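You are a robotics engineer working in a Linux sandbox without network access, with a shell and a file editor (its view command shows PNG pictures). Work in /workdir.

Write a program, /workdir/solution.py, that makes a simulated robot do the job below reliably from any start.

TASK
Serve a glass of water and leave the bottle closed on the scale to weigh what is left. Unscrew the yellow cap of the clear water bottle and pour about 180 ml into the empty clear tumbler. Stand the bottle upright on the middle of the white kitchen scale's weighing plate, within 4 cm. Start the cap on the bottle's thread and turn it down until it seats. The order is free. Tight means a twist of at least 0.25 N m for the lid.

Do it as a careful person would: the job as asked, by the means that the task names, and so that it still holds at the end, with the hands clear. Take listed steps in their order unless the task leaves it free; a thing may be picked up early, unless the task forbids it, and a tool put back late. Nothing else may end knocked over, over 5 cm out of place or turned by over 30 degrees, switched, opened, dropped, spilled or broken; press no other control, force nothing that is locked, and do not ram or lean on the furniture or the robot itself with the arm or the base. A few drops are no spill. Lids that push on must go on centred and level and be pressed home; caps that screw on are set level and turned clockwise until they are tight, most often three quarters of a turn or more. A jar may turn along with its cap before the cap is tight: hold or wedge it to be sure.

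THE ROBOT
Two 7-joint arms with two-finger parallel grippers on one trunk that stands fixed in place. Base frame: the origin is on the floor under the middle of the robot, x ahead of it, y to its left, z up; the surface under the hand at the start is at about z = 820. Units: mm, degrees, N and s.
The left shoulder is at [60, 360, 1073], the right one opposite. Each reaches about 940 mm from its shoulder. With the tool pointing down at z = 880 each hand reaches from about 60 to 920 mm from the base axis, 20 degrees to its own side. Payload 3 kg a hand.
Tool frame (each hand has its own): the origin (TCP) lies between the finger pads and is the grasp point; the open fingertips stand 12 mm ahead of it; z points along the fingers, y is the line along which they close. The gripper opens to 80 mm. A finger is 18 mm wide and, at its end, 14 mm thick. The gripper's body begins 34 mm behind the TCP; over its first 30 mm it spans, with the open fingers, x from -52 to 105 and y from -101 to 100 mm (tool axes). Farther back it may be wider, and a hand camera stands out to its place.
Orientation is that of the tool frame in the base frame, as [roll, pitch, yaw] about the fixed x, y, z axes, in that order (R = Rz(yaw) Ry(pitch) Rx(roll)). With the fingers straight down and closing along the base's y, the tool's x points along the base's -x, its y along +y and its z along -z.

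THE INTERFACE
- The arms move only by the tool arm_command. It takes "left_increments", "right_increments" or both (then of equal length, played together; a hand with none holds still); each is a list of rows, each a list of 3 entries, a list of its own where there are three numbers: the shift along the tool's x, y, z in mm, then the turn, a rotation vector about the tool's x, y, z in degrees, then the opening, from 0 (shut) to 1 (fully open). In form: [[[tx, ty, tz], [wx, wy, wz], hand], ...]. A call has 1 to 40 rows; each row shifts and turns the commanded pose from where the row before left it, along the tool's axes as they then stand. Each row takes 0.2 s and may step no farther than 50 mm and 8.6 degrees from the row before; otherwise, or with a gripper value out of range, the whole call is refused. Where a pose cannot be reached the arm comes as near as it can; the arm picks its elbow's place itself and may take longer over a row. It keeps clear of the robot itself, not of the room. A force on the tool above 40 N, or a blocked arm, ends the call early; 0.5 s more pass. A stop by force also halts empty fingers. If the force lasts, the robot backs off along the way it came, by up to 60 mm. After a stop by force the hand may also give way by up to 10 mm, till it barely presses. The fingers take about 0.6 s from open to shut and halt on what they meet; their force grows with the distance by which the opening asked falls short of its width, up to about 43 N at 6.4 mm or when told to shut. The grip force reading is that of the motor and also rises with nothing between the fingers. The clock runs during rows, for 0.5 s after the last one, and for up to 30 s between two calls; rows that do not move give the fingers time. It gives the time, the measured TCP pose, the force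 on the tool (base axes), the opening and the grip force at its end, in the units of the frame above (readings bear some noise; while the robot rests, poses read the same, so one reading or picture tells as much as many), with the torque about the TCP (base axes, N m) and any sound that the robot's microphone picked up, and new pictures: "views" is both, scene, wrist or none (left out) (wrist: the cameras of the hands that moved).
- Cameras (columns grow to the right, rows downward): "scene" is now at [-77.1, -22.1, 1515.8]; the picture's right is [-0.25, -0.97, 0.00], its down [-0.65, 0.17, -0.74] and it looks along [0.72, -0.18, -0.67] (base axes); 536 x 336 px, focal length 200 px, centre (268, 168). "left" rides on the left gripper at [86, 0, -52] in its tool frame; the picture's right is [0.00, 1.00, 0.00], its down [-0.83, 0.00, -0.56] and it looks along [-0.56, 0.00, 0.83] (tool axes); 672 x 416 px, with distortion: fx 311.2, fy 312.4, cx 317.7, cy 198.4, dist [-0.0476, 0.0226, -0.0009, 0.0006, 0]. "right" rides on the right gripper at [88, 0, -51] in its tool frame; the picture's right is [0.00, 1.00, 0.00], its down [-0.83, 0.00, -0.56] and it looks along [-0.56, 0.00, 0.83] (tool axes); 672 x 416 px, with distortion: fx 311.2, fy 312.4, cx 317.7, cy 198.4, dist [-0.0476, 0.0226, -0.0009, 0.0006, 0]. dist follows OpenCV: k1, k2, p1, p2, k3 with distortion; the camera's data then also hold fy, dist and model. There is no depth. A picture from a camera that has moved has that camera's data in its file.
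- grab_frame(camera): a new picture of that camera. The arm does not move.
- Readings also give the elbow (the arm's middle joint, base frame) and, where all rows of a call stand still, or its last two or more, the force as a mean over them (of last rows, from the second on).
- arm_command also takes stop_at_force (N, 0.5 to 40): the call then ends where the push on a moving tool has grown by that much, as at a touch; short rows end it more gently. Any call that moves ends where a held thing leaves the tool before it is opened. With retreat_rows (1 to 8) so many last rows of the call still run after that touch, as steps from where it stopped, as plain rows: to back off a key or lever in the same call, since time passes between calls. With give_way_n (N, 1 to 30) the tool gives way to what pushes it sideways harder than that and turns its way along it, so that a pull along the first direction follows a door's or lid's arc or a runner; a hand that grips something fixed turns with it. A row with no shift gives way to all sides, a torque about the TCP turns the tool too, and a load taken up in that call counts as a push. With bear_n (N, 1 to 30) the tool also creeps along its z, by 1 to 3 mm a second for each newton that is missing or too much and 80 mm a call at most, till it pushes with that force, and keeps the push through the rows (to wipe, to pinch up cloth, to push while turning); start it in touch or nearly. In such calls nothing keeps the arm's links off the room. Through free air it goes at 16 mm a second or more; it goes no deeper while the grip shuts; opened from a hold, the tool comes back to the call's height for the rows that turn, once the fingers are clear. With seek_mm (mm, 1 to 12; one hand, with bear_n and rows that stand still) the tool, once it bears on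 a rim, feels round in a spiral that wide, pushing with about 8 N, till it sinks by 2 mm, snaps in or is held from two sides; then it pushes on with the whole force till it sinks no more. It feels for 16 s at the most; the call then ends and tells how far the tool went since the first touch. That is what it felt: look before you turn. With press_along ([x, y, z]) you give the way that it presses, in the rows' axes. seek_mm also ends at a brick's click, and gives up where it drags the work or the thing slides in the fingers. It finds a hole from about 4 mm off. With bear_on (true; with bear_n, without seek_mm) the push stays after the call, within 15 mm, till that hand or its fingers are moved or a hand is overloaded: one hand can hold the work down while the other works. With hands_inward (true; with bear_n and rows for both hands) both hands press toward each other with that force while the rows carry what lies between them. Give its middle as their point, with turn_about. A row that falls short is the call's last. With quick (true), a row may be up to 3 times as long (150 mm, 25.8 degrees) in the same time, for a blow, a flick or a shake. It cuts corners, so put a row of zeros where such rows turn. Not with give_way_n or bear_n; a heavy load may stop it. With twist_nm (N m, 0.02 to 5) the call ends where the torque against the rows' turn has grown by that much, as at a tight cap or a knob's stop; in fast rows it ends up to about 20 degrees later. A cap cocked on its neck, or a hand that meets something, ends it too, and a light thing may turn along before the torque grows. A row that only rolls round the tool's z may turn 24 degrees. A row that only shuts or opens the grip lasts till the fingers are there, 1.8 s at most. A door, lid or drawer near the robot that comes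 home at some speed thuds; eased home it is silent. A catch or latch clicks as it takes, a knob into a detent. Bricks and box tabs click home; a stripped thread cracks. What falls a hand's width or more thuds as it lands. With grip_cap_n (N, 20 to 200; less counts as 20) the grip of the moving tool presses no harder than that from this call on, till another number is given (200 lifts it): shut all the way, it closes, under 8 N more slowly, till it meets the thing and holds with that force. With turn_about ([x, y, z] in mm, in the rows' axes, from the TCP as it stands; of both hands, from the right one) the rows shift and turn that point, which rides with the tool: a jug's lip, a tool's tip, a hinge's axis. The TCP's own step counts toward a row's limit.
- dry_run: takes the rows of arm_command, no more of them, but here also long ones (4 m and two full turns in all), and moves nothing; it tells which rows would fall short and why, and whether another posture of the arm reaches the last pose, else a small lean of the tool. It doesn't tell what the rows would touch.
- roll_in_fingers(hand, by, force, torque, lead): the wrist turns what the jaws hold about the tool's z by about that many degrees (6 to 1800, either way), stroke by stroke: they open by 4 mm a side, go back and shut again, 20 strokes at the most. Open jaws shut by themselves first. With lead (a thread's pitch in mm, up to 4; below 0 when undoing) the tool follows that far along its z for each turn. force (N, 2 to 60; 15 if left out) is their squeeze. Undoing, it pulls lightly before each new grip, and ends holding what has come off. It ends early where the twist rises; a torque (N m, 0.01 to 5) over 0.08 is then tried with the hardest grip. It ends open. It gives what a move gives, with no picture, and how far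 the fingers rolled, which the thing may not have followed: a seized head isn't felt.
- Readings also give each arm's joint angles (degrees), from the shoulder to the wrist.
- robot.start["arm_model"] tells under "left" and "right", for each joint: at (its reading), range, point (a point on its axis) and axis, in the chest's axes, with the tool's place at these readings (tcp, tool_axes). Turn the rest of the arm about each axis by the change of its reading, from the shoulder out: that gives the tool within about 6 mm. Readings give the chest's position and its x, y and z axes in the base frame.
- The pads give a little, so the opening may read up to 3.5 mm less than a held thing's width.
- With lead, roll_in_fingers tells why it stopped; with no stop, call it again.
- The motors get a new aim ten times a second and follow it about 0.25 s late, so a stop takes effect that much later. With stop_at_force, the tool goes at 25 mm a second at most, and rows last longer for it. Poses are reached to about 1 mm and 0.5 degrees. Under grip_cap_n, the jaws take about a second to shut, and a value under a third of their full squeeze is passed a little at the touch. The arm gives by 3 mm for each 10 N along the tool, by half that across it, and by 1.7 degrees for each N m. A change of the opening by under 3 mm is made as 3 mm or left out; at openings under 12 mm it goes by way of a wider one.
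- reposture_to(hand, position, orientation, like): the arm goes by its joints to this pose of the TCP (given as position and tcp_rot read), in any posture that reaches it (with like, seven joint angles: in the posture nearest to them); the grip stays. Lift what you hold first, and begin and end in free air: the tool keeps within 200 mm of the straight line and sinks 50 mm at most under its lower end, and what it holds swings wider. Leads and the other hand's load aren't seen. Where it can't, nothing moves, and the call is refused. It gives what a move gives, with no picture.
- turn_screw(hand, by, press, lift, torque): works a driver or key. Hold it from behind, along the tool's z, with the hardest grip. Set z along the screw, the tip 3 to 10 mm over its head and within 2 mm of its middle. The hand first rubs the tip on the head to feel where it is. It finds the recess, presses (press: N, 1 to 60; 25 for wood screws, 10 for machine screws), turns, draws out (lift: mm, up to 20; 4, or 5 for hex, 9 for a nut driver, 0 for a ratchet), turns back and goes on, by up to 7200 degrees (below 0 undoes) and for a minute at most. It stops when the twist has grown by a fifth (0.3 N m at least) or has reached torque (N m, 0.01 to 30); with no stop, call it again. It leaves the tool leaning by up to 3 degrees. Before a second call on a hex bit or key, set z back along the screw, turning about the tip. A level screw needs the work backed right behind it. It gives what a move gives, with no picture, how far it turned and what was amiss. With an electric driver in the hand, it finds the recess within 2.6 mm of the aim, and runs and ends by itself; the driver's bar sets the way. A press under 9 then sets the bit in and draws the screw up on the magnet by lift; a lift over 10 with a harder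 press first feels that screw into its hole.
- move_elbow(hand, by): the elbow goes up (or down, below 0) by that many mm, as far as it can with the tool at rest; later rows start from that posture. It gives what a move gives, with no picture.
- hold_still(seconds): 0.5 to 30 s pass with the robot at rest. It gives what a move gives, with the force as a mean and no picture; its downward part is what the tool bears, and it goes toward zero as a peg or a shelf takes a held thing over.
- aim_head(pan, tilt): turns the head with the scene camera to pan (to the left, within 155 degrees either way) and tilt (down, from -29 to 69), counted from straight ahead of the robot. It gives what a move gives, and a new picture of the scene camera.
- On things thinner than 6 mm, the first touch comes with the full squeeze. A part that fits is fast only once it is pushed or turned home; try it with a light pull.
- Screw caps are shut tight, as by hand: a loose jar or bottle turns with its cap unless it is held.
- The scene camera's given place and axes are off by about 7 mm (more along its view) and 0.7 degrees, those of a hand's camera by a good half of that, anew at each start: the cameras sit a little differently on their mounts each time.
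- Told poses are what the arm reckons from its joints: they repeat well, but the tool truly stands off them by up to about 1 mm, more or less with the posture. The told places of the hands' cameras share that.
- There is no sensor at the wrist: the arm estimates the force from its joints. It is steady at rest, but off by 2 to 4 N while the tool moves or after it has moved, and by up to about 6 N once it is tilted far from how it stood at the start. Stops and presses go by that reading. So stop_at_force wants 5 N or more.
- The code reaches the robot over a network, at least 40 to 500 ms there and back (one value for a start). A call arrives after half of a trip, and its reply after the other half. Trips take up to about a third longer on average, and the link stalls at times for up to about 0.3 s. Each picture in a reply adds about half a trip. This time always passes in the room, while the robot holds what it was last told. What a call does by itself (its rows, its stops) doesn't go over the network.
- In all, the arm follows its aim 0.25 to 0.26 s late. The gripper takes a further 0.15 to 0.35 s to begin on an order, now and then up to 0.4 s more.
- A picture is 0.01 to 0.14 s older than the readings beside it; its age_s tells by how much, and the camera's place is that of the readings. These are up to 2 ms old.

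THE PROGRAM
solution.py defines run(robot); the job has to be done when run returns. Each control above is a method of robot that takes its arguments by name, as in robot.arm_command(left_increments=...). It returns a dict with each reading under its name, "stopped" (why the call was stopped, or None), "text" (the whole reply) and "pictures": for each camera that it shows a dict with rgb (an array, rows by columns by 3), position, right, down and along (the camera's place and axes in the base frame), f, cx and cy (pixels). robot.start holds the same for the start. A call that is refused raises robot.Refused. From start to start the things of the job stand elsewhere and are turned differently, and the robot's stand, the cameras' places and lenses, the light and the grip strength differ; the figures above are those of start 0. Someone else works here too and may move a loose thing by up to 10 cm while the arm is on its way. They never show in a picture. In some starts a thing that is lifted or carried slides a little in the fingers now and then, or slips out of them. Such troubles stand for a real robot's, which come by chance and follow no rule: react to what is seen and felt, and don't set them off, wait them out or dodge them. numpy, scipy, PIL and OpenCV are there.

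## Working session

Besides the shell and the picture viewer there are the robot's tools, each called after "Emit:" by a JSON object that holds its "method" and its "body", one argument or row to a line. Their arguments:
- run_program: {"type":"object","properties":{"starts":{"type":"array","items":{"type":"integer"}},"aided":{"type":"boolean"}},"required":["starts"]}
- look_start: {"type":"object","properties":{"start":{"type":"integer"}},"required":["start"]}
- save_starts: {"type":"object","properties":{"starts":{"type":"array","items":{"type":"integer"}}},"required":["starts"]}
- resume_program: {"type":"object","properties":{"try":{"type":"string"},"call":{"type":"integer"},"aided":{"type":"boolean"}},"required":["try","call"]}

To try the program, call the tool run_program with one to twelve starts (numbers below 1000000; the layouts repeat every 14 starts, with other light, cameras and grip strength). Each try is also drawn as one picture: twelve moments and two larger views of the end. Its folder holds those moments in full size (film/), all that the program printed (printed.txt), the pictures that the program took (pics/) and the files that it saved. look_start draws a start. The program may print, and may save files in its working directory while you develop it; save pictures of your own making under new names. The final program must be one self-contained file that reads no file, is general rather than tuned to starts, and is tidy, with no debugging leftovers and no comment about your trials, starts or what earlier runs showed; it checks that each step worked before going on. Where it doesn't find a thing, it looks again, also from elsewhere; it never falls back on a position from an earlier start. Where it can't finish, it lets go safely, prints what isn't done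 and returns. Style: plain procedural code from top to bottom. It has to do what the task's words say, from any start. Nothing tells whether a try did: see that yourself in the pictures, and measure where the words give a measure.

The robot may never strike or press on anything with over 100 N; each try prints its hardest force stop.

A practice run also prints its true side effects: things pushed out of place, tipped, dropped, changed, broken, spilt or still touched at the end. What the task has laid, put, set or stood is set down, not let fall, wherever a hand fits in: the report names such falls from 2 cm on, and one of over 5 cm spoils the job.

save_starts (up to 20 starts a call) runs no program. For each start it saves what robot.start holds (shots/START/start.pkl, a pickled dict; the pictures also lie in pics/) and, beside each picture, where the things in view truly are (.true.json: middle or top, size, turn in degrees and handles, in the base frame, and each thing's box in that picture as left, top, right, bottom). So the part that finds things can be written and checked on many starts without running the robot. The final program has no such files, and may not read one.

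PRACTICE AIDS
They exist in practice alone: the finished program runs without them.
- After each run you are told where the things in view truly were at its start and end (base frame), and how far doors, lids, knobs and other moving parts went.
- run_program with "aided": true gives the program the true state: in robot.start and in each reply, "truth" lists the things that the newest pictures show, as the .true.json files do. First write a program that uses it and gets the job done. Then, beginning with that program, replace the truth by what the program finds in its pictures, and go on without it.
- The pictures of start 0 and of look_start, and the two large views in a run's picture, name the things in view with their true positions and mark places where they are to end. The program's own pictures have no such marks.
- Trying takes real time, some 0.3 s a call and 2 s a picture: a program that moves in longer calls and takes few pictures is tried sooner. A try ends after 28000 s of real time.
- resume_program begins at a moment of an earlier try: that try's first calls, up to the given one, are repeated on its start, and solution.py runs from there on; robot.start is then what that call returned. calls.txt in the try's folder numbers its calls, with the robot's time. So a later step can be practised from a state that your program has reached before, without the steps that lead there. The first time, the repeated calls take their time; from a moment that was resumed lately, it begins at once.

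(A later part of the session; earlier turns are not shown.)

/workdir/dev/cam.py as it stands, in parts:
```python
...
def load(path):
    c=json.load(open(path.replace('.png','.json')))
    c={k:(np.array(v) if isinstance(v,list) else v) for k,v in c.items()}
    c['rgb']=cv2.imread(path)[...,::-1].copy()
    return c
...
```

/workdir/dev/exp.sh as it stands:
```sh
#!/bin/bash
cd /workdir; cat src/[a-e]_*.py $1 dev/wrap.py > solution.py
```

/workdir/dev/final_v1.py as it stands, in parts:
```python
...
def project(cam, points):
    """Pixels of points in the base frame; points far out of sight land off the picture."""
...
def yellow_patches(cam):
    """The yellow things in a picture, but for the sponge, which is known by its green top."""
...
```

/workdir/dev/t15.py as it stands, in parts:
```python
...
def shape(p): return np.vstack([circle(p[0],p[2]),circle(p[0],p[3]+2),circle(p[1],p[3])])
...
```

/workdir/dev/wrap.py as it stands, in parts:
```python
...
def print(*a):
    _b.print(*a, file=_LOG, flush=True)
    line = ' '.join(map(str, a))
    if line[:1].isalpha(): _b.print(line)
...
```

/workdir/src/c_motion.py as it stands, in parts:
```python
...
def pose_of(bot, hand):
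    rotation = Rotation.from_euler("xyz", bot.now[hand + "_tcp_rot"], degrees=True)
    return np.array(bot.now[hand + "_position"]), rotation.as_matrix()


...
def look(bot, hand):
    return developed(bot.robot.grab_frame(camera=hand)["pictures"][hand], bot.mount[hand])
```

```bash
cd /workdir; d=$(ls -d runs/*_start350019 | tail -1); cat $(find $d -name log.txt)
```

```text
   STATE {'left_position': [742.9, -125.8, 932.9], 'left_tcp_rot': [163.2, -89.8, 9.4], 'left_contact_force': [-0.7, 0.3, -0.7], 'left_ft_torque': [0.12, -0.05, 0.06], 'left_gripper_width': 58.8, 'left_gripper_force': 31.0, 'left_joint angles': [35.5, 51.2, 6.9, 81.8, -138.7, 54.0, -33.4], 'left_elbow': [297.1, 179.0, 1206.9], 'right_position': [748.4, -126.0, 1053.0], 'right_tcp_rot': [180.0, 0.0, -142.1], 'right_contact_force': [-0.5, -2.1, 2.4], 'right_ft_torque': [0.18, -0.42, 0.09], 'right_gripper_width': 30.6, 'right_gripper_force': 39.6, 'right_joint angles': [23.6, 34.7, -6.9, 71.4, 4.0, 74.1, -21.1], 'right_elbow': [291.0, -270.2, 1285.9]}
   TEXT0 t: 154.2 | left_position: [742.9, -125.8, 932.9] | left_tcp_rot: [163.2, -89.8, 9.4] | left_contact_force: [-0.7, 0.3, -0.7] | left_ft_torque: [0.12, -0.05, 0.06] | left_gripper_width: 58.8 | left_gripper_force: 31.0 | left_joint angles: [35.5, 51.2, 6.9, 81.8, -138.7, 54.0, -33.4] | left_elbow: [297.1, 179.0, 1206.9] | right_position: [748.4, -126.0, 1053.0] | right_tcp_rot: [180.0, 0.0, -142.1] | right_contact_force: [-0.5, -2.1, 2.4] | right_ft_torque: [0.18, -0.42, 0.09] | right_gripper_width: 30.6 | right_gripper_force: 39.6 | right_joint angles: [23.6, 34.7, -6.9, 71.4, 4.0, 74.1, -21.1] | right_elbow: [291.0, -270.2, 1285.9] | right joints allow a turn about the tool's z of: [150.0, -200.0] | chest position: [-0.1, -0.0, 1073.0] | chest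 axes: [[1.0, 0.0001, 0.0], [-0.0001, 1.0, 0.0], [0.0, 0.0, 1.0]] | head pan, tilt: [-5.9, 29.8]
  1 arm R 5 {'stop_at_force': 8} t156.4 w3 p[748.5 -126.2 1064.1] e[180.0 -0.2 -141.9] F[0.4 -0.6 -7.2] M[0.15 -0.14 0.09] g[58.8 30.6] q7 -21.2
   comes_off True
   STATE {'left_position': [743.3, -126.3, 934.2], 'left_tcp_rot': [106.0, -89.8, 66.7], 'left_contact_force': [-2.7, 0.3, -1.8], 'left_ft_torque': [-0.03, -0.69, 0.05], 'left_gripper_width': 58.8, 'left_gripper_force': 26.0, 'left_joint angles': [35.5, 51.2, 6.9, 81.7, -138.6, 54.2, -33.4], 'left_elbow': [297.1, 179.0, 1206.9], 'right_position': [748.5, -126.2, 1064.1], 'right_tcp_rot': [180.0, -0.2, -141.9], 'right_contact_force': [0.4, -0.6, -7.2], 'right_ft_torque': [0.15, -0.14, 0.09], 'right_gripper_width': 30.6, 'right_gripper_force': 39.5, 'right_joint angles': [23.4, 34.7, -6.8, 69.7, 3.9, 76.0, -21.2], 'right_elbow': [290.9, -270.9, 1285.9]}
  2 arm R 2  t158.2 w6 p[748.0 -126.0 1099.3] e[-179.9 -0.1 -141.9] F[1.4 -0.1 -8.1] M[-0.16 -0.27 0.09] g[58.8 30.6] q7 -21.0
  3 arm R 2  t159.2 w9 p[748.2 -125.5 1099.5] e[-179.9 -0.1 -107.8] F[-0.7 -0.6 -8.2] M[-0.07 -0.35 -0.12] g[58.8 30.6] q7 -54.5
   STATE {'left_position': [743.2, -126.0, 935.6], 'left_tcp_rot': [33.0, -89.9, 139.9], 'left_contact_force': [-0.9, 0.9, 3.8], 'left_ft_torque': [-0.03, -0.23, 0.0], 'left_gripper_width': 58.8, 'left_gripper_force': 29.5, 'left_joint angles': [35.6, 51.1, 6.8, 81.8, -138.6, 54.4, -33.5], 'left_elbow': [296.0, 179.0, 1208.1], 'right_position': [748.2, -125.5, 1099.5], 'right_tcp_rot': [-179.9, -0.1, -107.8], 'right_contact_force': [-0.7, -0.6, -8.2], 'right_ft_torque': [-0.07, -0.35, -0.12], 'right_gripper_width': 30.6, 'right_gripper_force': 40.0, 'right_joint angles': [21.7, 34.5, -4.3, 64.7, 2.3, 80.8, -54.5], 'right_elbow':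 [292.1, -275.1, 1286.9]}
```

```bash
cd /workdir; cat > dev/x_state.py <<'EOF'


def run(robot):
    import builtins
    builtins.print(robot.start["stopped"], "|", robot.start["text"].replace("\n", " | "))
EOF
dev/exp.sh dev/x_state.py
```

```text
(no output)
```

Emit:
{"method": "resume_program", "body": {
  "try": "030_start350019",
  "call": 128
}}

```text
start 350019: the program ran to its end; ended at 156 s after 0 calls; force stops 0; side effects: water is still touched; water/cap is still touched; picture: runs/034_start350019/film.png
truly, at the start (base frame, mm): water bottle middle [706.0, 152.0, 926.0], turned 69.0 degrees; tumbler middle [837.0, 129.0, 866.0], turned -110.0 degrees; kitchen scale pan top [747.0, -130.0, 838.0], turned -90.0 degrees; lid middle [706.0, 152.0, 1030.0], turned 69.0 degrees; kitchen scale tare button middle [643.0, -185.0, 839.0], slid to -0.0 (shut 0.0, open 2.0); kitchen scale middle [729.0, -130.0, 829.0], turned -90.0 degrees
truly, at the end (base frame, mm): water bottle middle [748.0, -126.0, 956.0], turned 38.0 degrees; tumbler middle [837.0, 129.0, 866.0], turned -110.0 degrees; lid middle [749.0, -126.0, 1060.0], turned 172.0 degrees; kitchen scale middle [729.0, -130.0, 829.0], turned -90.0 degrees; top chest drawer middle [718.0, 150.0, 696.0], slid to 0.0 (shut 0.0, open 343.0)
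truly, parts that move: kitchen scale tare button slides from 0 (shut) to 2 (open) mm: -0 at the start, -0 to -0 on the way, -0 at the end; top chest drawer slides from 0 (shut) to 343 (open) mm: 0 at the start, 0 to 0 on the way, 0 at the end
None | t: 156.4 | left_position: [743.1, -126.3, 934.4] | left_tcp_rot: [106.0, -89.8, 66.7] | left_contact_force: [-2.7, 0.3, -1.8] | left_ft_torque: [-0.03, -0.69, 0.05] | left_gripper_width: 58.8 | left_gripper_force: 26.4 | left_joint angles: [35.5, 51.2, 6.9, 81.7, -138.6, 54.2, -33.4] | left_elbow: [297.1, 179.0, 1206.9] | right_position: [748.4, -126.2, 1064.0] | right_tcp_rot: [180.0, -0.2, -141.9] | right_contact_force: [0.4, -0.6, -7.2] | right_ft_torque: [0.15, -0.14, 0.09] | right_gripper_width: 30.6 | right_gripper_force: 39.6 | right_joint angles: [23.4, 34.7, -6.8, 69.7, 3.9, 76.0, -21.2] | right_elbow: [291.0, -271.2, 1285.9] | right joints allow a turn about the tool's z of: [150.0, -200.0] | chest position: [0.0, -0.0, 1073.0] | chest axes: [[1.0, 0.0, -0.0001], [0.0, 1.0, 0.0], [0.0001, 0.0, 1.0]] | head pan, tilt: [-5.9, 29.8]
```

Emit:
{"method": "resume_program", "body": {
  "try": "030_start350019",
  "call": 129
}}

```text
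start 350019: the program ran to its end; ended at 158 s after 0 calls; force stops 0; side effects: water is still touched; water/cap is still touched; picture: runs/035_start350019/film.png
truly, at the start (base frame, mm): water bottle middle [706.0, 152.0, 926.0], turned 69.0 degrees; tumbler middle [837.0, 129.0, 866.0], turned -110.0 degrees; kitchen scale pan top [747.0, -130.0, 838.0], turned -90.0 degrees; lid middle [706.0, 152.0, 1030.0], turned 69.0 degrees; kitchen scale tare button middle [643.0, -185.0, 839.0], slid to -0.0 (shut 0.0, open 2.0); kitchen scale middle [729.0, -130.0, 829.0], turned -90.0 degrees
truly, at the end (base frame, mm): water bottle middle [751.0, -127.0, 978.0], turned 38.0 degrees; tumbler middle [837.0, 129.0, 866.0], turned -110.0 degrees; lid middle [749.0, -126.0, 1082.0], turned 172.0 degrees; kitchen scale middle [729.0, -130.0, 829.0], turned -90.0 degrees; top chest drawer middle [718.0, 150.0, 696.0], slid to 0.0 (shut 0.0, open 343.0)
truly, parts that move: kitchen scale tare button slides from 0 (shut) to 2 (open) mm: -0 at the start, -0 to -0 on the way, -0 at the end; top chest drawer slides from 0 (shut) to 343 (open) mm: 0 at the start, 0 to 0 on the way, 0 at the end
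None | t: 157.5 | left_position: [746.0, -127.3, 952.2] | left_tcp_rot: [14.7, -88.5, 158.2] | left_contact_force: [-2.5, 0.8, 27.6] | left_ft_torque: [0.1, -0.61, -0.06] | left_gripper_width: 58.8 | left_gripper_force: 26.3 | left_joint angles: [35.6, 50.1, 6.9, 81.7, -138.8, 54.7, -33.6] | left_elbow: [294.1, 180.0, 1212.9] | right_position: [748.3, -126.8, 1086.0] | right_tcp_rot: [-179.6, -0.4, -141.8] | right_contact_force: [2.9, -0.5, -32.9] | right_ft_torque: [-0.2, -0.4, 0.16] | right_gripper_width: 30.6 | right_gripper_force: 39.8 | right_joint angles: [23.3, 34.6, -6.7, 66.6, 3.4, 79.2, -21.0] | right_elbow: [291.0, -271.2, 1285.9] | right joints allow a turn about the tool's z of: [150.0, -200.0] | chest position: [0.1, -0.0, 1073.0] | chest axes: [[1.0, 0.0, -0.0002], [0.0, 1.0, 0.0], [0.0002, 0.0, 1.0]] | head pan, tilt: [-5.9, 29.8]
```

Emit:
{"method": "resume_program", "body": {
  "try": "030_start350019",
  "call": 137
}}

```text
start 350019: the program ran to its end; ended at 168 s after 0 calls; force stops 0; side effects: water is still touched; picture: runs/036_start350019/film.png
truly, at the start (base frame, mm): water bottle middle [706.0, 152.0, 926.0], turned 69.0 degrees; tumbler middle [837.0, 129.0, 866.0], turned -110.0 degrees; kitchen scale pan top [747.0, -130.0, 838.0], turned -90.0 degrees; lid middle [706.0, 152.0, 1030.0], turned 69.0 degrees; kitchen scale tare button middle [643.0, -185.0, 839.0], slid to -0.0 (shut 0.0, open 2.0); kitchen scale middle [729.0, -130.0, 829.0], turned -90.0 degrees
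truly, at the end (base frame, mm): water bottle middle [751.0, -125.0, 947.0], turned 38.0 degrees; tumbler middle [837.0, 129.0, 866.0], turned -110.0 degrees; kitchen scale middle [729.0, -130.0, 829.0], turned -90.0 degrees; lid middle [753.0, -126.0, 1052.0], turned 172.0 degrees; kitchen scale tare button middle [643.0, -185.0, 839.0], slid to -0.0 (shut 0.0, open 2.0); top chest drawer middle [718.0, 150.0, 696.0], slid to 0.0 (shut 0.0, open 343.0)
truly, parts that move: kitchen scale tare button slides from 0 (shut) to 2 (open) mm: -0 at the start, -0 to -0 on the way, -0 at the end; top chest drawer slides from 0 (shut) to 343 (open) mm: 0 at the start, 0 to 0 on the way, 0 at the end
None | t: 167.8 | left_position: [745.4, -125.2, 918.9] | left_tcp_rot: [-174.0, -89.9, -13.1] | left_contact_force: [-2.3, 0.8, -5.5] | left_ft_torque: [-0.04, -0.52, 0.11] | left_gripper_width: 58.8 | left_gripper_force: 26.3 | left_joint angles: [35.9, 53.1, 6.3, 80.5, -138.7, 54.5, -32.9] | left_elbow: [299.1, 176.0, 1196.9] | right_position: [595.8, -313.2, 1214.1] | right_tcp_rot: [180.0, 3.8, -103.7] | right_contact_force: [0.2, 0.4, -0.1] | right_ft_torque: [0.04, -0.19, 0.05] | right_gripper_width: 47.6 | right_gripper_force: 0.1 | right_joint angles: [9.5, -5.2, -5.5, 103.8, 3.1, 80.2, -72.7] | right_elbow: [114.0, -359.2, 1394.9] | left joints allow a turn about the tool's z of: [190.0, -170.0] | chest position: [-0.1, -0.0, 1073.0] | chest axes: [[1.0, 0.0, 0.0], [0.0, 1.0, 0.0], [0.0, 0.0, 1.0]] | head pan, tilt: [-5.9, 29.8]
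```

```bash
cd /workdir; cat > dev/x_pull.py <<'EOF'


import pickle
_old_comes_off = comes_off
_count = [0]
def _save(bot, tag):
    cam = look(bot, "right")
    pickle.dump((cam, pose_of(bot, "right")), open(f"pull_{_count[0]}_{tag}.pkl", "wb"))
def comes_off(bot):
    _count[0] += 1
    _save(bot, "before")
    r = _old_comes_off(bot)
    _save(bot, "free" if r else "held")
    return r
EOF
dev/exp.sh dev/x_pull.py; for s in 58213 276058 12770; do echo == $s; head -42 runs/030_start$s/calls.txt | tr '\n' ';' | sed 's/arm_command/arm/g; s/grab_frame/pic/g'; echo; done
```

```text
== 58213
1 1.9 s arm;2 5.0 s reposture_to;3 5.1 s pic;4 5.3 s pic;5 6.1 s dry_run;6 7.8 s arm;7 7.9 s pic;8 8.1 s pic;9 9.4 s arm;10 9.4 s pic;11 9.6 s pic;12 10.8 s arm;13 12.0 s arm;14 13.6 s arm;15 14.6 s arm;16 15.7 s arm;17 16.9 s arm;18 18.1 s arm;19 18.2 s dry_run;20 19.2 s arm;21 19.3 s pic;22 19.5 s pic;23 20.7 s arm;24 20.8 s pic;25 21.0 s pic;26 22.1 s arm;27 23.3 s arm;28 24.9 s arm;29 26.1 s arm;30 27.6 s arm;31 27.7 s dry_run;32 27.8 s dry_run;33 27.9 s dry_run;34 29.8 s arm;35 29.9 s pic;36 30.0 s dry_run;37 34.0 s arm;38 34.1 s pic;39 34.4 s dry_run;40 38.3 s arm;41 38.4 s dry_run;42 38.5 s pic;
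== 276058
1 2.1 s arm;2 5.6 s reposture_to;3 6.0 s pic;4 6.6 s pic;5 7.9 s dry_run;6 9.4 s arm;7 9.8 s pic;8 11.4 s arm;9 11.8 s pic;10 13.3 s arm;11 15.1 s arm;12 17.0 s arm;13 18.3 s arm;14 20.2 s arm;15 20.6 s dry_run;16 23.1 s arm;17 23.5 s pic;18 24.1 s dry_run;19 27.1 s arm;20 27.5 s pic;21 28.2 s dry_run;22 31.4 s arm;23 31.8 s dry_run;24 32.1 s pic;25 34.1 s arm;26 38.0 s arm;27 39.5 s arm;28 41.0 s arm;29 42.3 s arm;30 42.6 s dry_run;31 44.2 s arm;32 44.5 s pic;33 46.1 s arm;34 48.0 s arm;35 48.4 s dry_run;36 48.8 s pic;37 49.4 s pic;38 50.2 s pic;39 51.2 s dry_run;40 52.9 s arm;41 53.3 s pic;42 53.9 s pic;
== 12770
1 1.9 s arm;2 5.1 s reposture_to;3 5.2 s pic;4 5.5 s pic;5 6.5 s dry_run;6 8.0 s arm;7 8.1 s pic;8 8.3 s pic;9 9.4 s arm;10 9.6 s pic;11 10.7 s arm;12 12.2 s arm;13 13.8 s arm;14 14.8 s arm;15 16.2 s arm;16 17.2 s arm;17 18.4 s arm;18 18.6 s dry_run;19 19.6 s arm;20 19.8 s pic;21 20.0 s pic;22 21.2 s arm;23 21.3 s pic;24 22.5 s arm;25 23.7 s arm;26 25.3 s arm;27 26.4 s arm;28 28.0 s arm;29 28.1 s dry_run;30 28.2 s dry_run;31 30.1 s arm;32 30.2 s pic;33 31.1 s arm;34 31.2 s dry_run;35 33.7 s arm;36 33.8 s pic;37 34.1 s dry_run;38 37.0 s arm;39 37.1 s dry_run;40 37.2 s pic;41 38.8 s arm;42 42.8 s arm;
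```

Emit:
{"method": "run_program", "body": {
  "starts": [350019,58213,276058,12770,300,301,302,303,304,305,306,307]
}}

```text
start 350019: the program ran to its end; ended at 186 s after 151 calls; force stops 0; side effects: none; picture: runs/037_start350019/film.png
truly, at the start (base frame, mm): water bottle middle [706.0, 152.0, 926.0], turned 69.0 degrees; tumbler middle [837.0, 129.0, 866.0], turned -110.0 degrees; kitchen scale pan top [747.0, -130.0, 838.0], turned -90.0 degrees; lid middle [706.0, 152.0, 1030.0], turned 69.0 degrees; kitchen scale tare button middle [643.0, -185.0, 839.0], slid to -0.0 (shut 0.0, open 2.0); kitchen scale middle [729.0, -130.0, 829.0], turned -90.0 degrees
truly, at the end (base frame, mm): water bottle middle [750.0, -128.0, 944.0], turned 44.0 degrees; tumbler middle [837.0, 129.0, 866.0], turned -110.0 degrees; kitchen scale pan top [747.0, -130.0, 838.0], turned -90.0 degrees; kitchen scale tare button middle [643.0, -185.0, 839.0], slid to -0.0 (shut 0.0, open 2.0); lid middle [750.0, -128.0, 1048.0], turned 91.0 degrees; kitchen scale middle [729.0, -130.0, 829.0], turned -90.0 degrees; top chest drawer middle [718.0, 150.0, 696.0], slid to 0.0 (shut 0.0, open 343.0)
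truly, parts that move: kitchen scale tare button slides from 0 (shut) to 2 (open) mm: -0 at the start, -0 to -0 on the way, -0 at the end; top chest drawer slides from 0 (shut) to 343 (open) mm: 0 at the start, 0 to 0 on the way, 0 at the end; spray bottle trigger turns from 0 (shut) to 20 (open) degrees: -0 at the start, -0 to -0 on the way, -0 at the end; second chest drawer slides from 0 (shut) to 343 (open) mm: 0 at the start, 0 to 0 on the way, 0 at the end
The glass holds 183 ml.
The closed bottle weighs 244 g.
Done.

start 58213: the program ran to its end; ended at 192 s after 156 calls; force stops 0; side effects: none; picture: runs/037_start58213/film.png
truly, at the start (base frame, mm): water bottle middle [821.0, 265.0, 926.0], turned -37.0 degrees; tumbler middle [885.0, 2.0, 866.0], turned -163.0 degrees; kitchen scale pan top [747.0, -230.0, 838.0], turned -90.0 degrees; lid middle [821.0, 265.0, 1030.0], turned -37.0 degrees; kitchen scale tare button middle [643.0, -285.0, 839.0], slid to -0.0 (shut 0.0, open 2.0); spray bottle trigger middle [867.0, 421.0, 1045.0], turned to -0.0 degrees (shut 0.0, open 20.0); kitchen scale middle [729.0, -230.0, 829.0], turned -90.0 degrees; sponge middle [679.0, 270.0, 836.0]; spray bottle middle [849.0, 390.0, 955.0], turned -120.0 degrees
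truly, at the end (base frame, mm): water bottle middle [753.0, -232.0, 944.0], turned -89.0 degrees; tumbler middle [885.0, 2.0, 866.0], turned -163.0 degrees; kitchen scale pan top [747.0, -230.0, 838.0], turned -90.0 degrees; lid middle [753.0, -232.0, 1048.0], turned -47.0 degrees; kitchen scale tare button middle [643.0, -285.0, 839.0], slid to -0.0 (shut 0.0, open 2.0); kitchen scale middle [729.0, -230.0, 829.0], turned -90.0 degrees; top chest drawer middle [718.0, 50.0, 696.0], slid to 0.0 (shut 0.0, open 343.0)
truly, parts that move: kitchen scale tare button slides from 0 (shut) to 2 (open) mm: -0 at the start, -0 to -0 on the way, -0 at the end; spray bottle trigger turns from 0 (shut) to 20 (open) degrees: -0 at the start, -0 to -0 on the way, -0 at the end; top chest drawer slides from 0 (shut) to 343 (open) mm: 0 at the start, 0 to 0 on the way, 0 at the end; second chest drawer slides from 0 (shut) to 343 (open) mm: 0 at the start, 0 to 0 on the way, 0 at the end
The glass holds 177 ml.
The closed bottle weighs 250 g.
Done.

start 276058: the program ran to its end; ended at 227 s after 155 calls; force stops 0; side effects: none; picture: runs/037_start276058/film.png
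truly, at the start (base frame, mm): water bottle middle [654.0, 185.0, 926.0], turned -79.0 degrees; tumbler middle [786.0, 119.0, 866.0], turned 108.0 degrees; kitchen scale pan top [747.0, -180.0, 838.0], turned -90.0 degrees; lid middle [654.0, 185.0, 1030.0], turned -79.0 degrees; kitchen scale tare button middle [643.0, -235.0, 839.0], slid to -0.0 (shut 0.0, open 2.0); kitchen scale middle [729.0, -180.0, 829.0], turned -90.0 degrees; sponge middle [679.0, 320.0, 836.0]; spray bottle trigger middle [868.0, 471.0, 1045.0], turned to -0.0 degrees (shut 0.0, open 20.0)
truly, at the end (base frame, mm): water bottle middle [749.0, -188.0, 944.0], turned -113.0 degrees; tumbler middle [786.0, 119.0, 866.0], turned 108.0 degrees; kitchen scale pan top [747.0, -180.0, 838.0], turned -90.0 degrees; kitchen scale tare button middle [643.0, -235.0, 839.0], slid to -0.0 (shut 0.0, open 2.0); lid middle [749.0, -188.0, 1048.0], turned -52.0 degrees; kitchen scale middle [729.0, -180.0, 829.0], turned -90.0 degrees; top chest drawer middle [718.0, 100.0, 696.0], slid to 0.0 (shut 0.0, open 343.0)
truly, parts that move: kitchen scale tare button slides from 0 (shut) to 2 (open) mm: -0 at the start, -0 to -0 on the way, -0 at the end; spray bottle trigger turns from 0 (shut) to 20 (open) degrees: -0 at the start, -0 to -0 on the way, -0 at the end; top chest drawer slides from 0 (shut) to 343 (open) mm: 0 at the start, 0 to 0 on the way, 0 at the end; second chest drawer slides from 0 (shut) to 343 (open) mm: 0 at the start, 0 to 0 on the way, 0 at the end
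The glass holds 181 ml.
The closed bottle weighs 246 g.
Done.

start 12770: the program ran to its end; ended at 184 s after 155 calls; force stops 0; side effects: none; picture: runs/037_start12770/film.png
truly, at the start (base frame, mm): water bottle middle [756.0, 176.0, 926.0], turned 115.0 degrees; tumbler middle [798.0, 52.0, 866.0], turned 144.0 degrees; kitchen scale pan top [747.0, -180.0, 838.0], turned -90.0 degrees; lid middle [756.0, 176.0, 1030.0], turned 115.0 degrees; kitchen scale tare button middle [643.0, -235.0, 839.0], slid to -0.0 (shut 0.0, open 2.0)
truly, at the end (base frame, mm): water bottle middle [749.0, -187.0, 944.0], turned 92.0 degrees; tumbler middle [798.0, 52.0, 866.0], turned 144.0 degrees; kitchen scale pan top [747.0, -180.0, 838.0], turned -90.0 degrees; kitchen scale tare button middle [643.0, -235.0, 839.0], slid to -0.0 (shut 0.0, open 2.0); lid middle [749.0, -187.0, 1048.0], turned 141.0 degrees; kitchen scale middle [729.0, -180.0, 829.0], turned -90.0 degrees; top chest drawer middle [718.0, 100.0, 696.0], slid to 0.0 (shut 0.0, open 343.0)
truly, parts that move: kitchen scale tare button slides from 0 (shut) to 2 (open) mm: -0 at the start, -0 to -0 on the way, -0 at the end; spray bottle trigger turns from 0 (shut) to 20 (open) degrees: -0 at the start, -0 to -0 on the way, -0 at the end; top chest drawer slides from 0 (shut) to 343 (open) mm: 0 at the start, 0 to 0 on the way, 0 at the end; second chest drawer slides from 0 (shut) to 343 (open) mm: 0 at the start, 0 to 0 on the way, 0 at the end
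The glass holds 179 ml.
The closed bottle weighs 248 g.
Done.

start 300: the program ran to its end; ended at 173 s after 155 calls; force stops 0; side effects: none; picture: runs/037_start300/film.png
truly, at the start (base frame, mm): water bottle middle [654.0, 185.0, 926.0], turned -79.0 degrees; tumbler middle [786.0, 119.0, 866.0], turned 108.0 degrees; kitchen scale pan top [747.0, -180.0, 838.0], turned -90.0 degrees; lid middle [654.0, 185.0, 1030.0], turned -79.0 degrees; sponge middle [679.0, 320.0, 836.0]; kitchen scale tare button middle [643.0, -235.0, 839.0], slid to -0.0 (shut 0.0, open 2.0); kitchen scale middle [729.0, -180.0, 829.0], turned -90.0 degrees
truly, at the end (base frame, mm): water bottle middle [750.0, -176.0, 944.0], turned -103.0 degrees; tumbler middle [786.0, 119.0, 866.0], turned 108.0 degrees; kitchen scale pan top [747.0, -180.0, 838.0], turned -90.0 degrees; lid middle [750.0, -176.0, 1048.0], turned -65.0 degrees; kitchen scale tare button middle [643.0, -235.0, 839.0], slid to -0.0 (shut 0.0, open 2.0); kitchen scale middle [729.0, -180.0, 829.0], turned -90.0 degrees; top chest drawer middle [718.0, 100.0, 696.0], slid to 0.0 (shut 0.0, open 343.0)
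truly, parts that move: kitchen scale tare button slides from 0 (shut) to 2 (open) mm: -0 at the start, -0 to -0 on the way, -0 at the end; spray bottle trigger turns from 0 (shut) to 20 (open) degrees: -0 at the start, -0 to -0 on the way, -0 at the end; top chest drawer slides from 0 (shut) to 343 (open) mm: 0 at the start, 0 to 0 on the way, 0 at the end; second chest drawer slides from 0 (shut) to 343 (open) mm: 0 at the start, 0 to 0 on the way, 0 at the end
The glass holds 177 ml.
The closed bottle weighs 250 g.
Done.

start 301: the program ran to its end; ended at 209 s after 157 calls; force stops 0; side effects: none; picture: runs/037_start301/film.png
truly, at the start (base frame, mm): water bottle middle [808.0, 229.0, 926.0], turned -37.0 degrees; tumbler middle [942.0, 31.0, 866.0], turned -143.0 degrees; kitchen scale pan top [747.0, -180.0, 838.0], turned -90.0 degrees; kitchen scale tare button middle [643.0, -235.0, 839.0], slid to -0.0 (shut 0.0, open 2.0); lid middle [808.0, 229.0, 1030.0], turned -37.0 degrees; kitchen scale middle [729.0, -180.0, 829.0], turned -90.0 degrees; sponge middle [679.0, 320.0, 836.0]
truly, at the end (base frame, mm): water bottle middle [750.0, -175.0, 944.0], turned -65.0 degrees; tumbler middle [942.0, 31.0, 866.0], turned -143.0 degrees; kitchen scale pan top [747.0, -180.0, 838.0], turned -90.0 degrees; lid middle [750.0, -175.0, 1048.0], turned -35.0 degrees; kitchen scale tare button middle [643.0, -235.0, 839.0], slid to -0.0 (shut 0.0, open 2.0); kitchen scale middle [729.0, -180.0, 829.0], turned -90.0 degrees; top chest drawer middle [718.0, 100.0, 696.0], slid to 0.0 (shut 0.0, open 343.0)
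truly, parts that move: kitchen scale tare button slides from 0 (shut) to 2 (open) mm: -0 at the start, -0 to -0 on the way, -0 at the end; spray bottle trigger turns from 0 (shut) to 20 (open) degrees: -0 at the start, -0 to -0 on the way, -0 at the end; top chest drawer slides from 0 (shut) to 343 (open) mm: 0 at the start, 0 to 0 on the way, 0 at the end; second chest drawer slides from 0 (shut) to 343 (open) mm: 0 at the start, 0 to 0 on the way, 0 at the end
The glass holds 172 ml.
The closed bottle weighs 255 g.
Done.

start 302: the program ran to its end; ended at 176 s after 149 calls; force stops 0; side effects: none; picture: runs/037_start302/film.png
truly, at the start (base frame, mm): water bottle middle [789.0, 122.0, 926.0], turned 20.0 degrees; tumbler middle [648.0, -13.0, 866.0], turned -97.0 degrees; kitchen scale pan top [747.0, -180.0, 838.0], turned -90.0 degrees; kitchen scale tare button middle [643.0, -235.0, 839.0], slid to -0.0 (shut 0.0, open 2.0); lid middle [789.0, 122.0, 1030.0], turned 20.0 degrees; kitchen scale middle [729.0, -180.0, 829.0], turned -90.0 degrees; sponge middle [679.0, 320.0, 836.0]
truly, at the end (base frame, mm): water bottle middle [751.0, -182.0, 944.0], turned -9.0 degrees; tumbler middle [648.0, -13.0, 866.0], turned -97.0 degrees; kitchen scale pan top [747.0, -180.0, 838.0], turned -90.0 degrees; kitchen scale tare button middle [643.0, -235.0, 839.0], slid to -0.0 (shut 0.0, open 2.0); lid middle [751.0, -182.0, 1048.0], turned 41.0 degrees; kitchen scale middle [729.0, -180.0, 829.0], turned -90.0 degrees; top chest drawer middle [718.0, 100.0, 696.0], slid to 0.0 (shut 0.0, open 343.0)
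truly, parts that move: kitchen scale tare button slides from 0 (shut) to 2 (open) mm: -0 at the start, -0 to -0 on the way, -0 at the end; spray bottle trigger turns from 0 (shut) to 20 (open) degrees: -0 at the start, -0 to -0 on the way, -0 at the end; top chest drawer slides from 0 (shut) to 343 (open) mm: 0 at the start, 0 to 0 on the way, 0 at the end; second chest drawer slides from 0 (shut) to 343 (open) mm: 0 at the start, 0 to 0 on the way, 0 at the end
The glass holds 175 ml.
The closed bottle weighs 252 g.
Done.

start 303: the program ran to its end; ended at 180 s after 158 calls; force stops 0; side effects: none; picture: runs/037_start303/film.png
truly, at the start (base frame, mm): water bottle middle [826.0, 205.0, 926.0], turned -38.0 degrees; tumbler middle [781.0, 84.0, 866.0], turned 174.0 degrees; kitchen scale pan top [747.0, -180.0, 838.0], turned -90.0 degrees; lid middle [826.0, 205.0, 1030.0], turned -38.0 degrees; spray bottle trigger middle [868.0, 471.0, 1045.0], turned to -0.0 degrees (shut 0.0, open 20.0); sponge middle [679.0, 320.0, 836.0]; spray bottle middle [849.0, 440.0, 955.0], turned -120.0 degrees; kitchen scale tare button middle [643.0, -235.0, 839.0], slid to -0.0 (shut 0.0, open 2.0)
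truly, at the end (base frame, mm): water bottle middle [754.0, -180.0, 944.0], turned -65.0 degrees; tumbler middle [781.0, 84.0, 866.0], turned 174.0 degrees; kitchen scale pan top [747.0, -180.0, 838.0], turned -90.0 degrees; lid middle [754.0, -180.0, 1048.0], turned -29.0 degrees; kitchen scale tare button middle [643.0, -235.0, 839.0], slid to -0.0 (shut 0.0, open 2.0); kitchen scale middle [729.0, -180.0, 829.0], turned -90.0 degrees; top chest drawer middle [718.0, 100.0, 696.0], slid to 0.0 (shut 0.0, open 343.0)
truly, parts that move: spray bottle trigger turns from 0 (shut) to 20 (open) degrees: -0 at the start, -0 to -0 on the way, -0 at the end; kitchen scale tare button slides from 0 (shut) to 2 (open) mm: -0 at the start, -0 to -0 on the way, -0 at the end; top chest drawer slides from 0 (shut) to 343 (open) mm: 0 at the start, 0 to 0 on the way, 0 at the end; second chest drawer slides from 0 (shut) to 343 (open) mm: 0 at the start, 0 to 0 on the way, 0 at the end
The glass holds 176 ml.
The closed bottle weighs 251 g.
Done.

start 304: the program ran to its end; ended at 235 s after 168 calls; force stops 0; side effects: none; picture: runs/037_start304/film.png
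truly, at the start (base frame, mm): water bottle middle [761.0, 98.0, 926.0], turned -132.0 degrees; tumbler middle [826.0, -34.0, 866.0], turned -178.0 degrees; kitchen scale pan top [747.0, -180.0, 838.0], turned -90.0 degrees; lid middle [761.0, 98.0, 1030.0], turned -132.0 degrees; spray bottle trigger middle [867.0, 472.0, 1045.0], turned to -0.0 degrees (shut 0.0, open 20.0); sponge middle [679.0, 320.0, 836.0]; kitchen scale tare button middle [643.0, -235.0, 839.0], slid to -0.0 (shut 0.0, open 2.0); spray bottle middle [849.0, 440.0, 955.0], turned -120.0 degrees; kitchen scale middle [729.0, -180.0, 829.0], turned -90.0 degrees
truly, at the end (base frame, mm): water bottle middle [745.0, -172.0, 944.0], turned -147.0 degrees; tumbler middle [826.0, -34.0, 866.0], turned -178.0 degrees; kitchen scale pan top [747.0, -180.0, 838.0], turned -90.0 degrees; lid middle [745.0, -172.0, 1048.0], turned -115.0 degrees; kitchen scale tare button middle [643.0, -235.0, 839.0], slid to -0.0 (shut 0.0, open 2.0); kitchen scale middle [729.0, -180.0, 829.0], turned -90.0 degrees; top chest drawer middle [718.0, 100.0, 696.0], slid to 0.0 (shut 0.0, open 343.0)
truly, parts that move: spray bottle trigger turns from 0 (shut) to 20 (open) degrees: -0 at the start, -0 to -0 on the way, -0 at the end; kitchen scale tare button slides from 0 (shut) to 2 (open) mm: -0 at the start, -0 to -0 on the way, -0 at the end; top chest drawer slides from 0 (shut) to 343 (open) mm: 0 at the start, 0 to 0 on the way, 0 at the end; second chest drawer slides from 0 (shut) to 343 (open) mm: 0 at the start, 0 to 0 on the way, 0 at the end
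The bottle slipped out of the fingers; looking for it.
The glass holds 182 ml.
The closed bottle weighs 245 g.
Done.

start 305: the program ran to its end; ended at 181 s after 150 calls; force stops 0; side effects: none; picture: runs/037_start305/film.png
truly, at the start (base frame, mm): water bottle middle [678.0, 178.0, 926.0], turned 90.0 degrees; tumbler middle [865.0, 21.0, 866.0], turned -113.0 degrees; kitchen scale pan top [747.0, -130.0, 838.0], turned -90.0 degrees; lid middle [678.0, 178.0, 1030.0], turned 90.0 degrees; kitchen scale tare button middle [643.0, -185.0, 839.0], slid to -0.0 (shut 0.0, open 2.0); kitchen scale middle [729.0, -130.0, 829.0], turned -90.0 degrees
truly, at the end (base frame, mm): water bottle middle [745.0, -129.0, 944.0], turned 66.0 degrees; tumbler middle [865.0, 21.0, 866.0], turned -113.0 degrees; kitchen scale pan top [747.0, -130.0, 838.0], turned -90.0 degrees; lid middle [745.0, -129.0, 1048.0], turned 91.0 degrees; kitchen scale tare button middle [643.0, -185.0, 839.0], slid to -0.0 (shut 0.0, open 2.0); kitchen scale middle [729.0, -130.0, 829.0], turned -90.0 degrees; top chest drawer middle [718.0, 150.0, 696.0], slid to 0.0 (shut 0.0, open 343.0)
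truly, parts that move: kitchen scale tare button slides from 0 (shut) to 2 (open) mm: -0 at the start, -0 to -0 on the way, -0 at the end; top chest drawer slides from 0 (shut) to 343 (open) mm: 0 at the start, 0 to 0 on the way, 0 at the end; spray bottle trigger turns from 0 (shut) to 20 (open) degrees: -0 at the start, -0 to -0 on the way, -0 at the end; second chest drawer slides from 0 (shut) to 343 (open) mm: 0 at the start, 0 to 0 on the way, 0 at the end
The glass holds 177 ml.
The closed bottle weighs 250 g.
Done.

start 306: the program ran to its end; ended at 242 s after 149 calls; force stops 0; side effects: none; picture: runs/037_start306/film.png
truly, at the start (base frame, mm): water bottle middle [767.0, 211.0, 926.0], turned 175.0 degrees; tumbler middle [607.0, 199.0, 866.0], turned 29.0 degrees; kitchen scale pan top [747.0, -180.0, 838.0], turned -90.0 degrees; lid middle [767.0, 211.0, 1030.0], turned 175.0 degrees; kitchen scale tare button middle [643.0, -235.0, 839.0], slid to -0.0 (shut 0.0, open 2.0); kitchen scale middle [729.0, -180.0, 829.0], turned -90.0 degrees; sponge middle [679.0, 320.0, 836.0]
truly, at the end (base frame, mm): water bottle middle [755.0, -175.0, 944.0], turned 146.0 degrees; tumbler middle [607.0, 199.0, 866.0], turned 29.0 degrees; kitchen scale pan top [747.0, -180.0, 838.0], turned -90.0 degrees; lid middle [755.0, -175.0, 1048.0], turned -177.0 degrees; kitchen scale tare button middle [643.0, -235.0, 839.0], slid to -0.0 (shut 0.0, open 2.0); kitchen scale middle [729.0, -180.0, 829.0], turned -90.0 degrees; top chest drawer middle [718.0, 100.0, 696.0], slid to 0.0 (shut 0.0, open 343.0)
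truly, parts that move: kitchen scale tare button slides from 0 (shut) to 2 (open) mm: -0 at the start, -0 to -0 on the way, -0 at the end; spray bottle trigger turns from 0 (shut) to 20 (open) degrees: -0 at the start, -0 to -0 on the way, -0 at the end; top chest drawer slides from 0 (shut) to 343 (open) mm: 0 at the start, 0 to 0 on the way, 0 at the end
The glass holds 182 ml.
The closed bottle weighs 245 g.
Done.

start 307: the program ran to its end; ended at 210 s after 155 calls; force stops 0; side effects: none; picture: runs/037_start307/film.png
truly, at the start (base frame, mm): water bottle middle [770.0, 82.0, 926.0], turned -169.0 degrees; tumbler middle [823.0, 190.0, 866.0], turned 113.0 degrees; kitchen scale pan top [747.0, -230.0, 838.0], turned -90.0 degrees; lid middle [770.0, 82.0, 1030.0], turned -169.0 degrees; sponge middle [679.0, 270.0, 836.0]; kitchen scale tare button middle [643.0, -285.0, 839.0], slid to -0.0 (shut 0.0, open 2.0); spray bottle trigger middle [867.0, 421.0, 1045.0], turned to -0.0 degrees (shut 0.0, open 20.0); kitchen scale middle [729.0, -230.0, 829.0], turned -90.0 degrees; spray bottle middle [849.0, 390.0, 955.0], turned -120.0 degrees
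truly, at the end (base frame, mm): water bottle middle [746.0, -229.0, 944.0], turned -179.0 degrees; tumbler middle [823.0, 190.0, 866.0], turned 113.0 degrees; kitchen scale pan top [747.0, -230.0, 838.0], turned -90.0 degrees; lid middle [746.0, -229.0, 1048.0], turned -136.0 degrees; kitchen scale tare button middle [643.0, -285.0, 839.0], slid to -0.0 (shut 0.0, open 2.0); kitchen scale middle [729.0, -230.0, 829.0], turned -90.0 degrees; top chest drawer middle [718.0, 50.0, 696.0], slid to 0.0 (shut 0.0, open 343.0)
truly, parts that move: kitchen scale tare button slides from 0 (shut) to 2 (open) mm: -0 at the start, -0 to -0 on the way, -0 at the end; spray bottle trigger turns from 0 (shut) to 20 (open) degrees: -0 at the start, -0 to -0 on the way, -0 at the end; top chest drawer slides from 0 (shut) to 343 (open) mm: 0 at the start, 0 to 0 on the way, 0 at the end; second chest drawer slides from 0 (shut) to 343 (open) mm: 0 at the start, 0 to 0 on the way, 0 at the end
The glass holds 177 ml.
The closed bottle weighs 250 g.
Done.
```

```bash
cd /workdir; cat > dev/t40.py <<'EOF'
import glob, pickle, sys
exec(open('dev/final_v1.py').read())
rows = []
for d in sorted(glob.glob('runs/037_*')):
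    tiles = []
    for f in sorted(glob.glob(d + '/**/pull_*.pkl', recursive=True)):
        cam, pose = pickle.load(open(f, 'rb'))
        im = cam['rgb'].copy()
        for p in yellow_patches(cam):
            m = np.zeros(im.shape[:2], np.uint8); m[p[:, 1], p[:, 0]] = 1
            cs, _ = cv2.findContours(m, cv2.RETR_EXTERNAL, cv2.CHAIN_APPROX_NONE)
            cv2.drawContours(im, cs, -1, (255, 0, 255), 1)
        c = project(cam, pose[0] + np.array([[15, -6, 42], [15, 6, 27]]) @ pose[1].T).astype(int)
        cv2.rectangle(im, tuple(c[0]), tuple(c[1]), (0, 255, 255), 1)
        t = im[110:330, 240:400].copy()
        cv2.putText(t, f.split('/')[-1][5:-4], (2, 12), 0, 0.4, (255, 0, 0))
        tiles.append(t)
    rows.append(np.hstack(tiles[:4]))
im = np.vstack([np.hstack(rows[k:k + 3]) for k in range(0, 12, 3)])
cv2.imwrite('dev/pull.png', im[..., ::-1])
EOF
python dev/t40.py; ls runs/037_start300 runs/037_start300/* | head -30
```

```text
runs/037_start300/calls.txt
runs/037_start300/film.png
runs/037_start300/log.txt
runs/037_start300/printed.txt
runs/037_start300/pull_1_before.pkl
runs/037_start300/pull_1_free.pkl
runs/037_start300/pull_2_before.pkl
runs/037_start300/pull_2_held.pkl
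runs/037_start300/solution.py

runs/037_start300:
calls.txt
film
film.png
log.txt
pics
printed.txt
pull_1_before.pkl
pull_1_free.pkl
pull_2_before.pkl
pull_2_held.pkl
solution.py

runs/037_start300/film:
00_0s.png
01_11s.png
02_30s.png
03_42s.png
04_54s.png
05_67s.png
```

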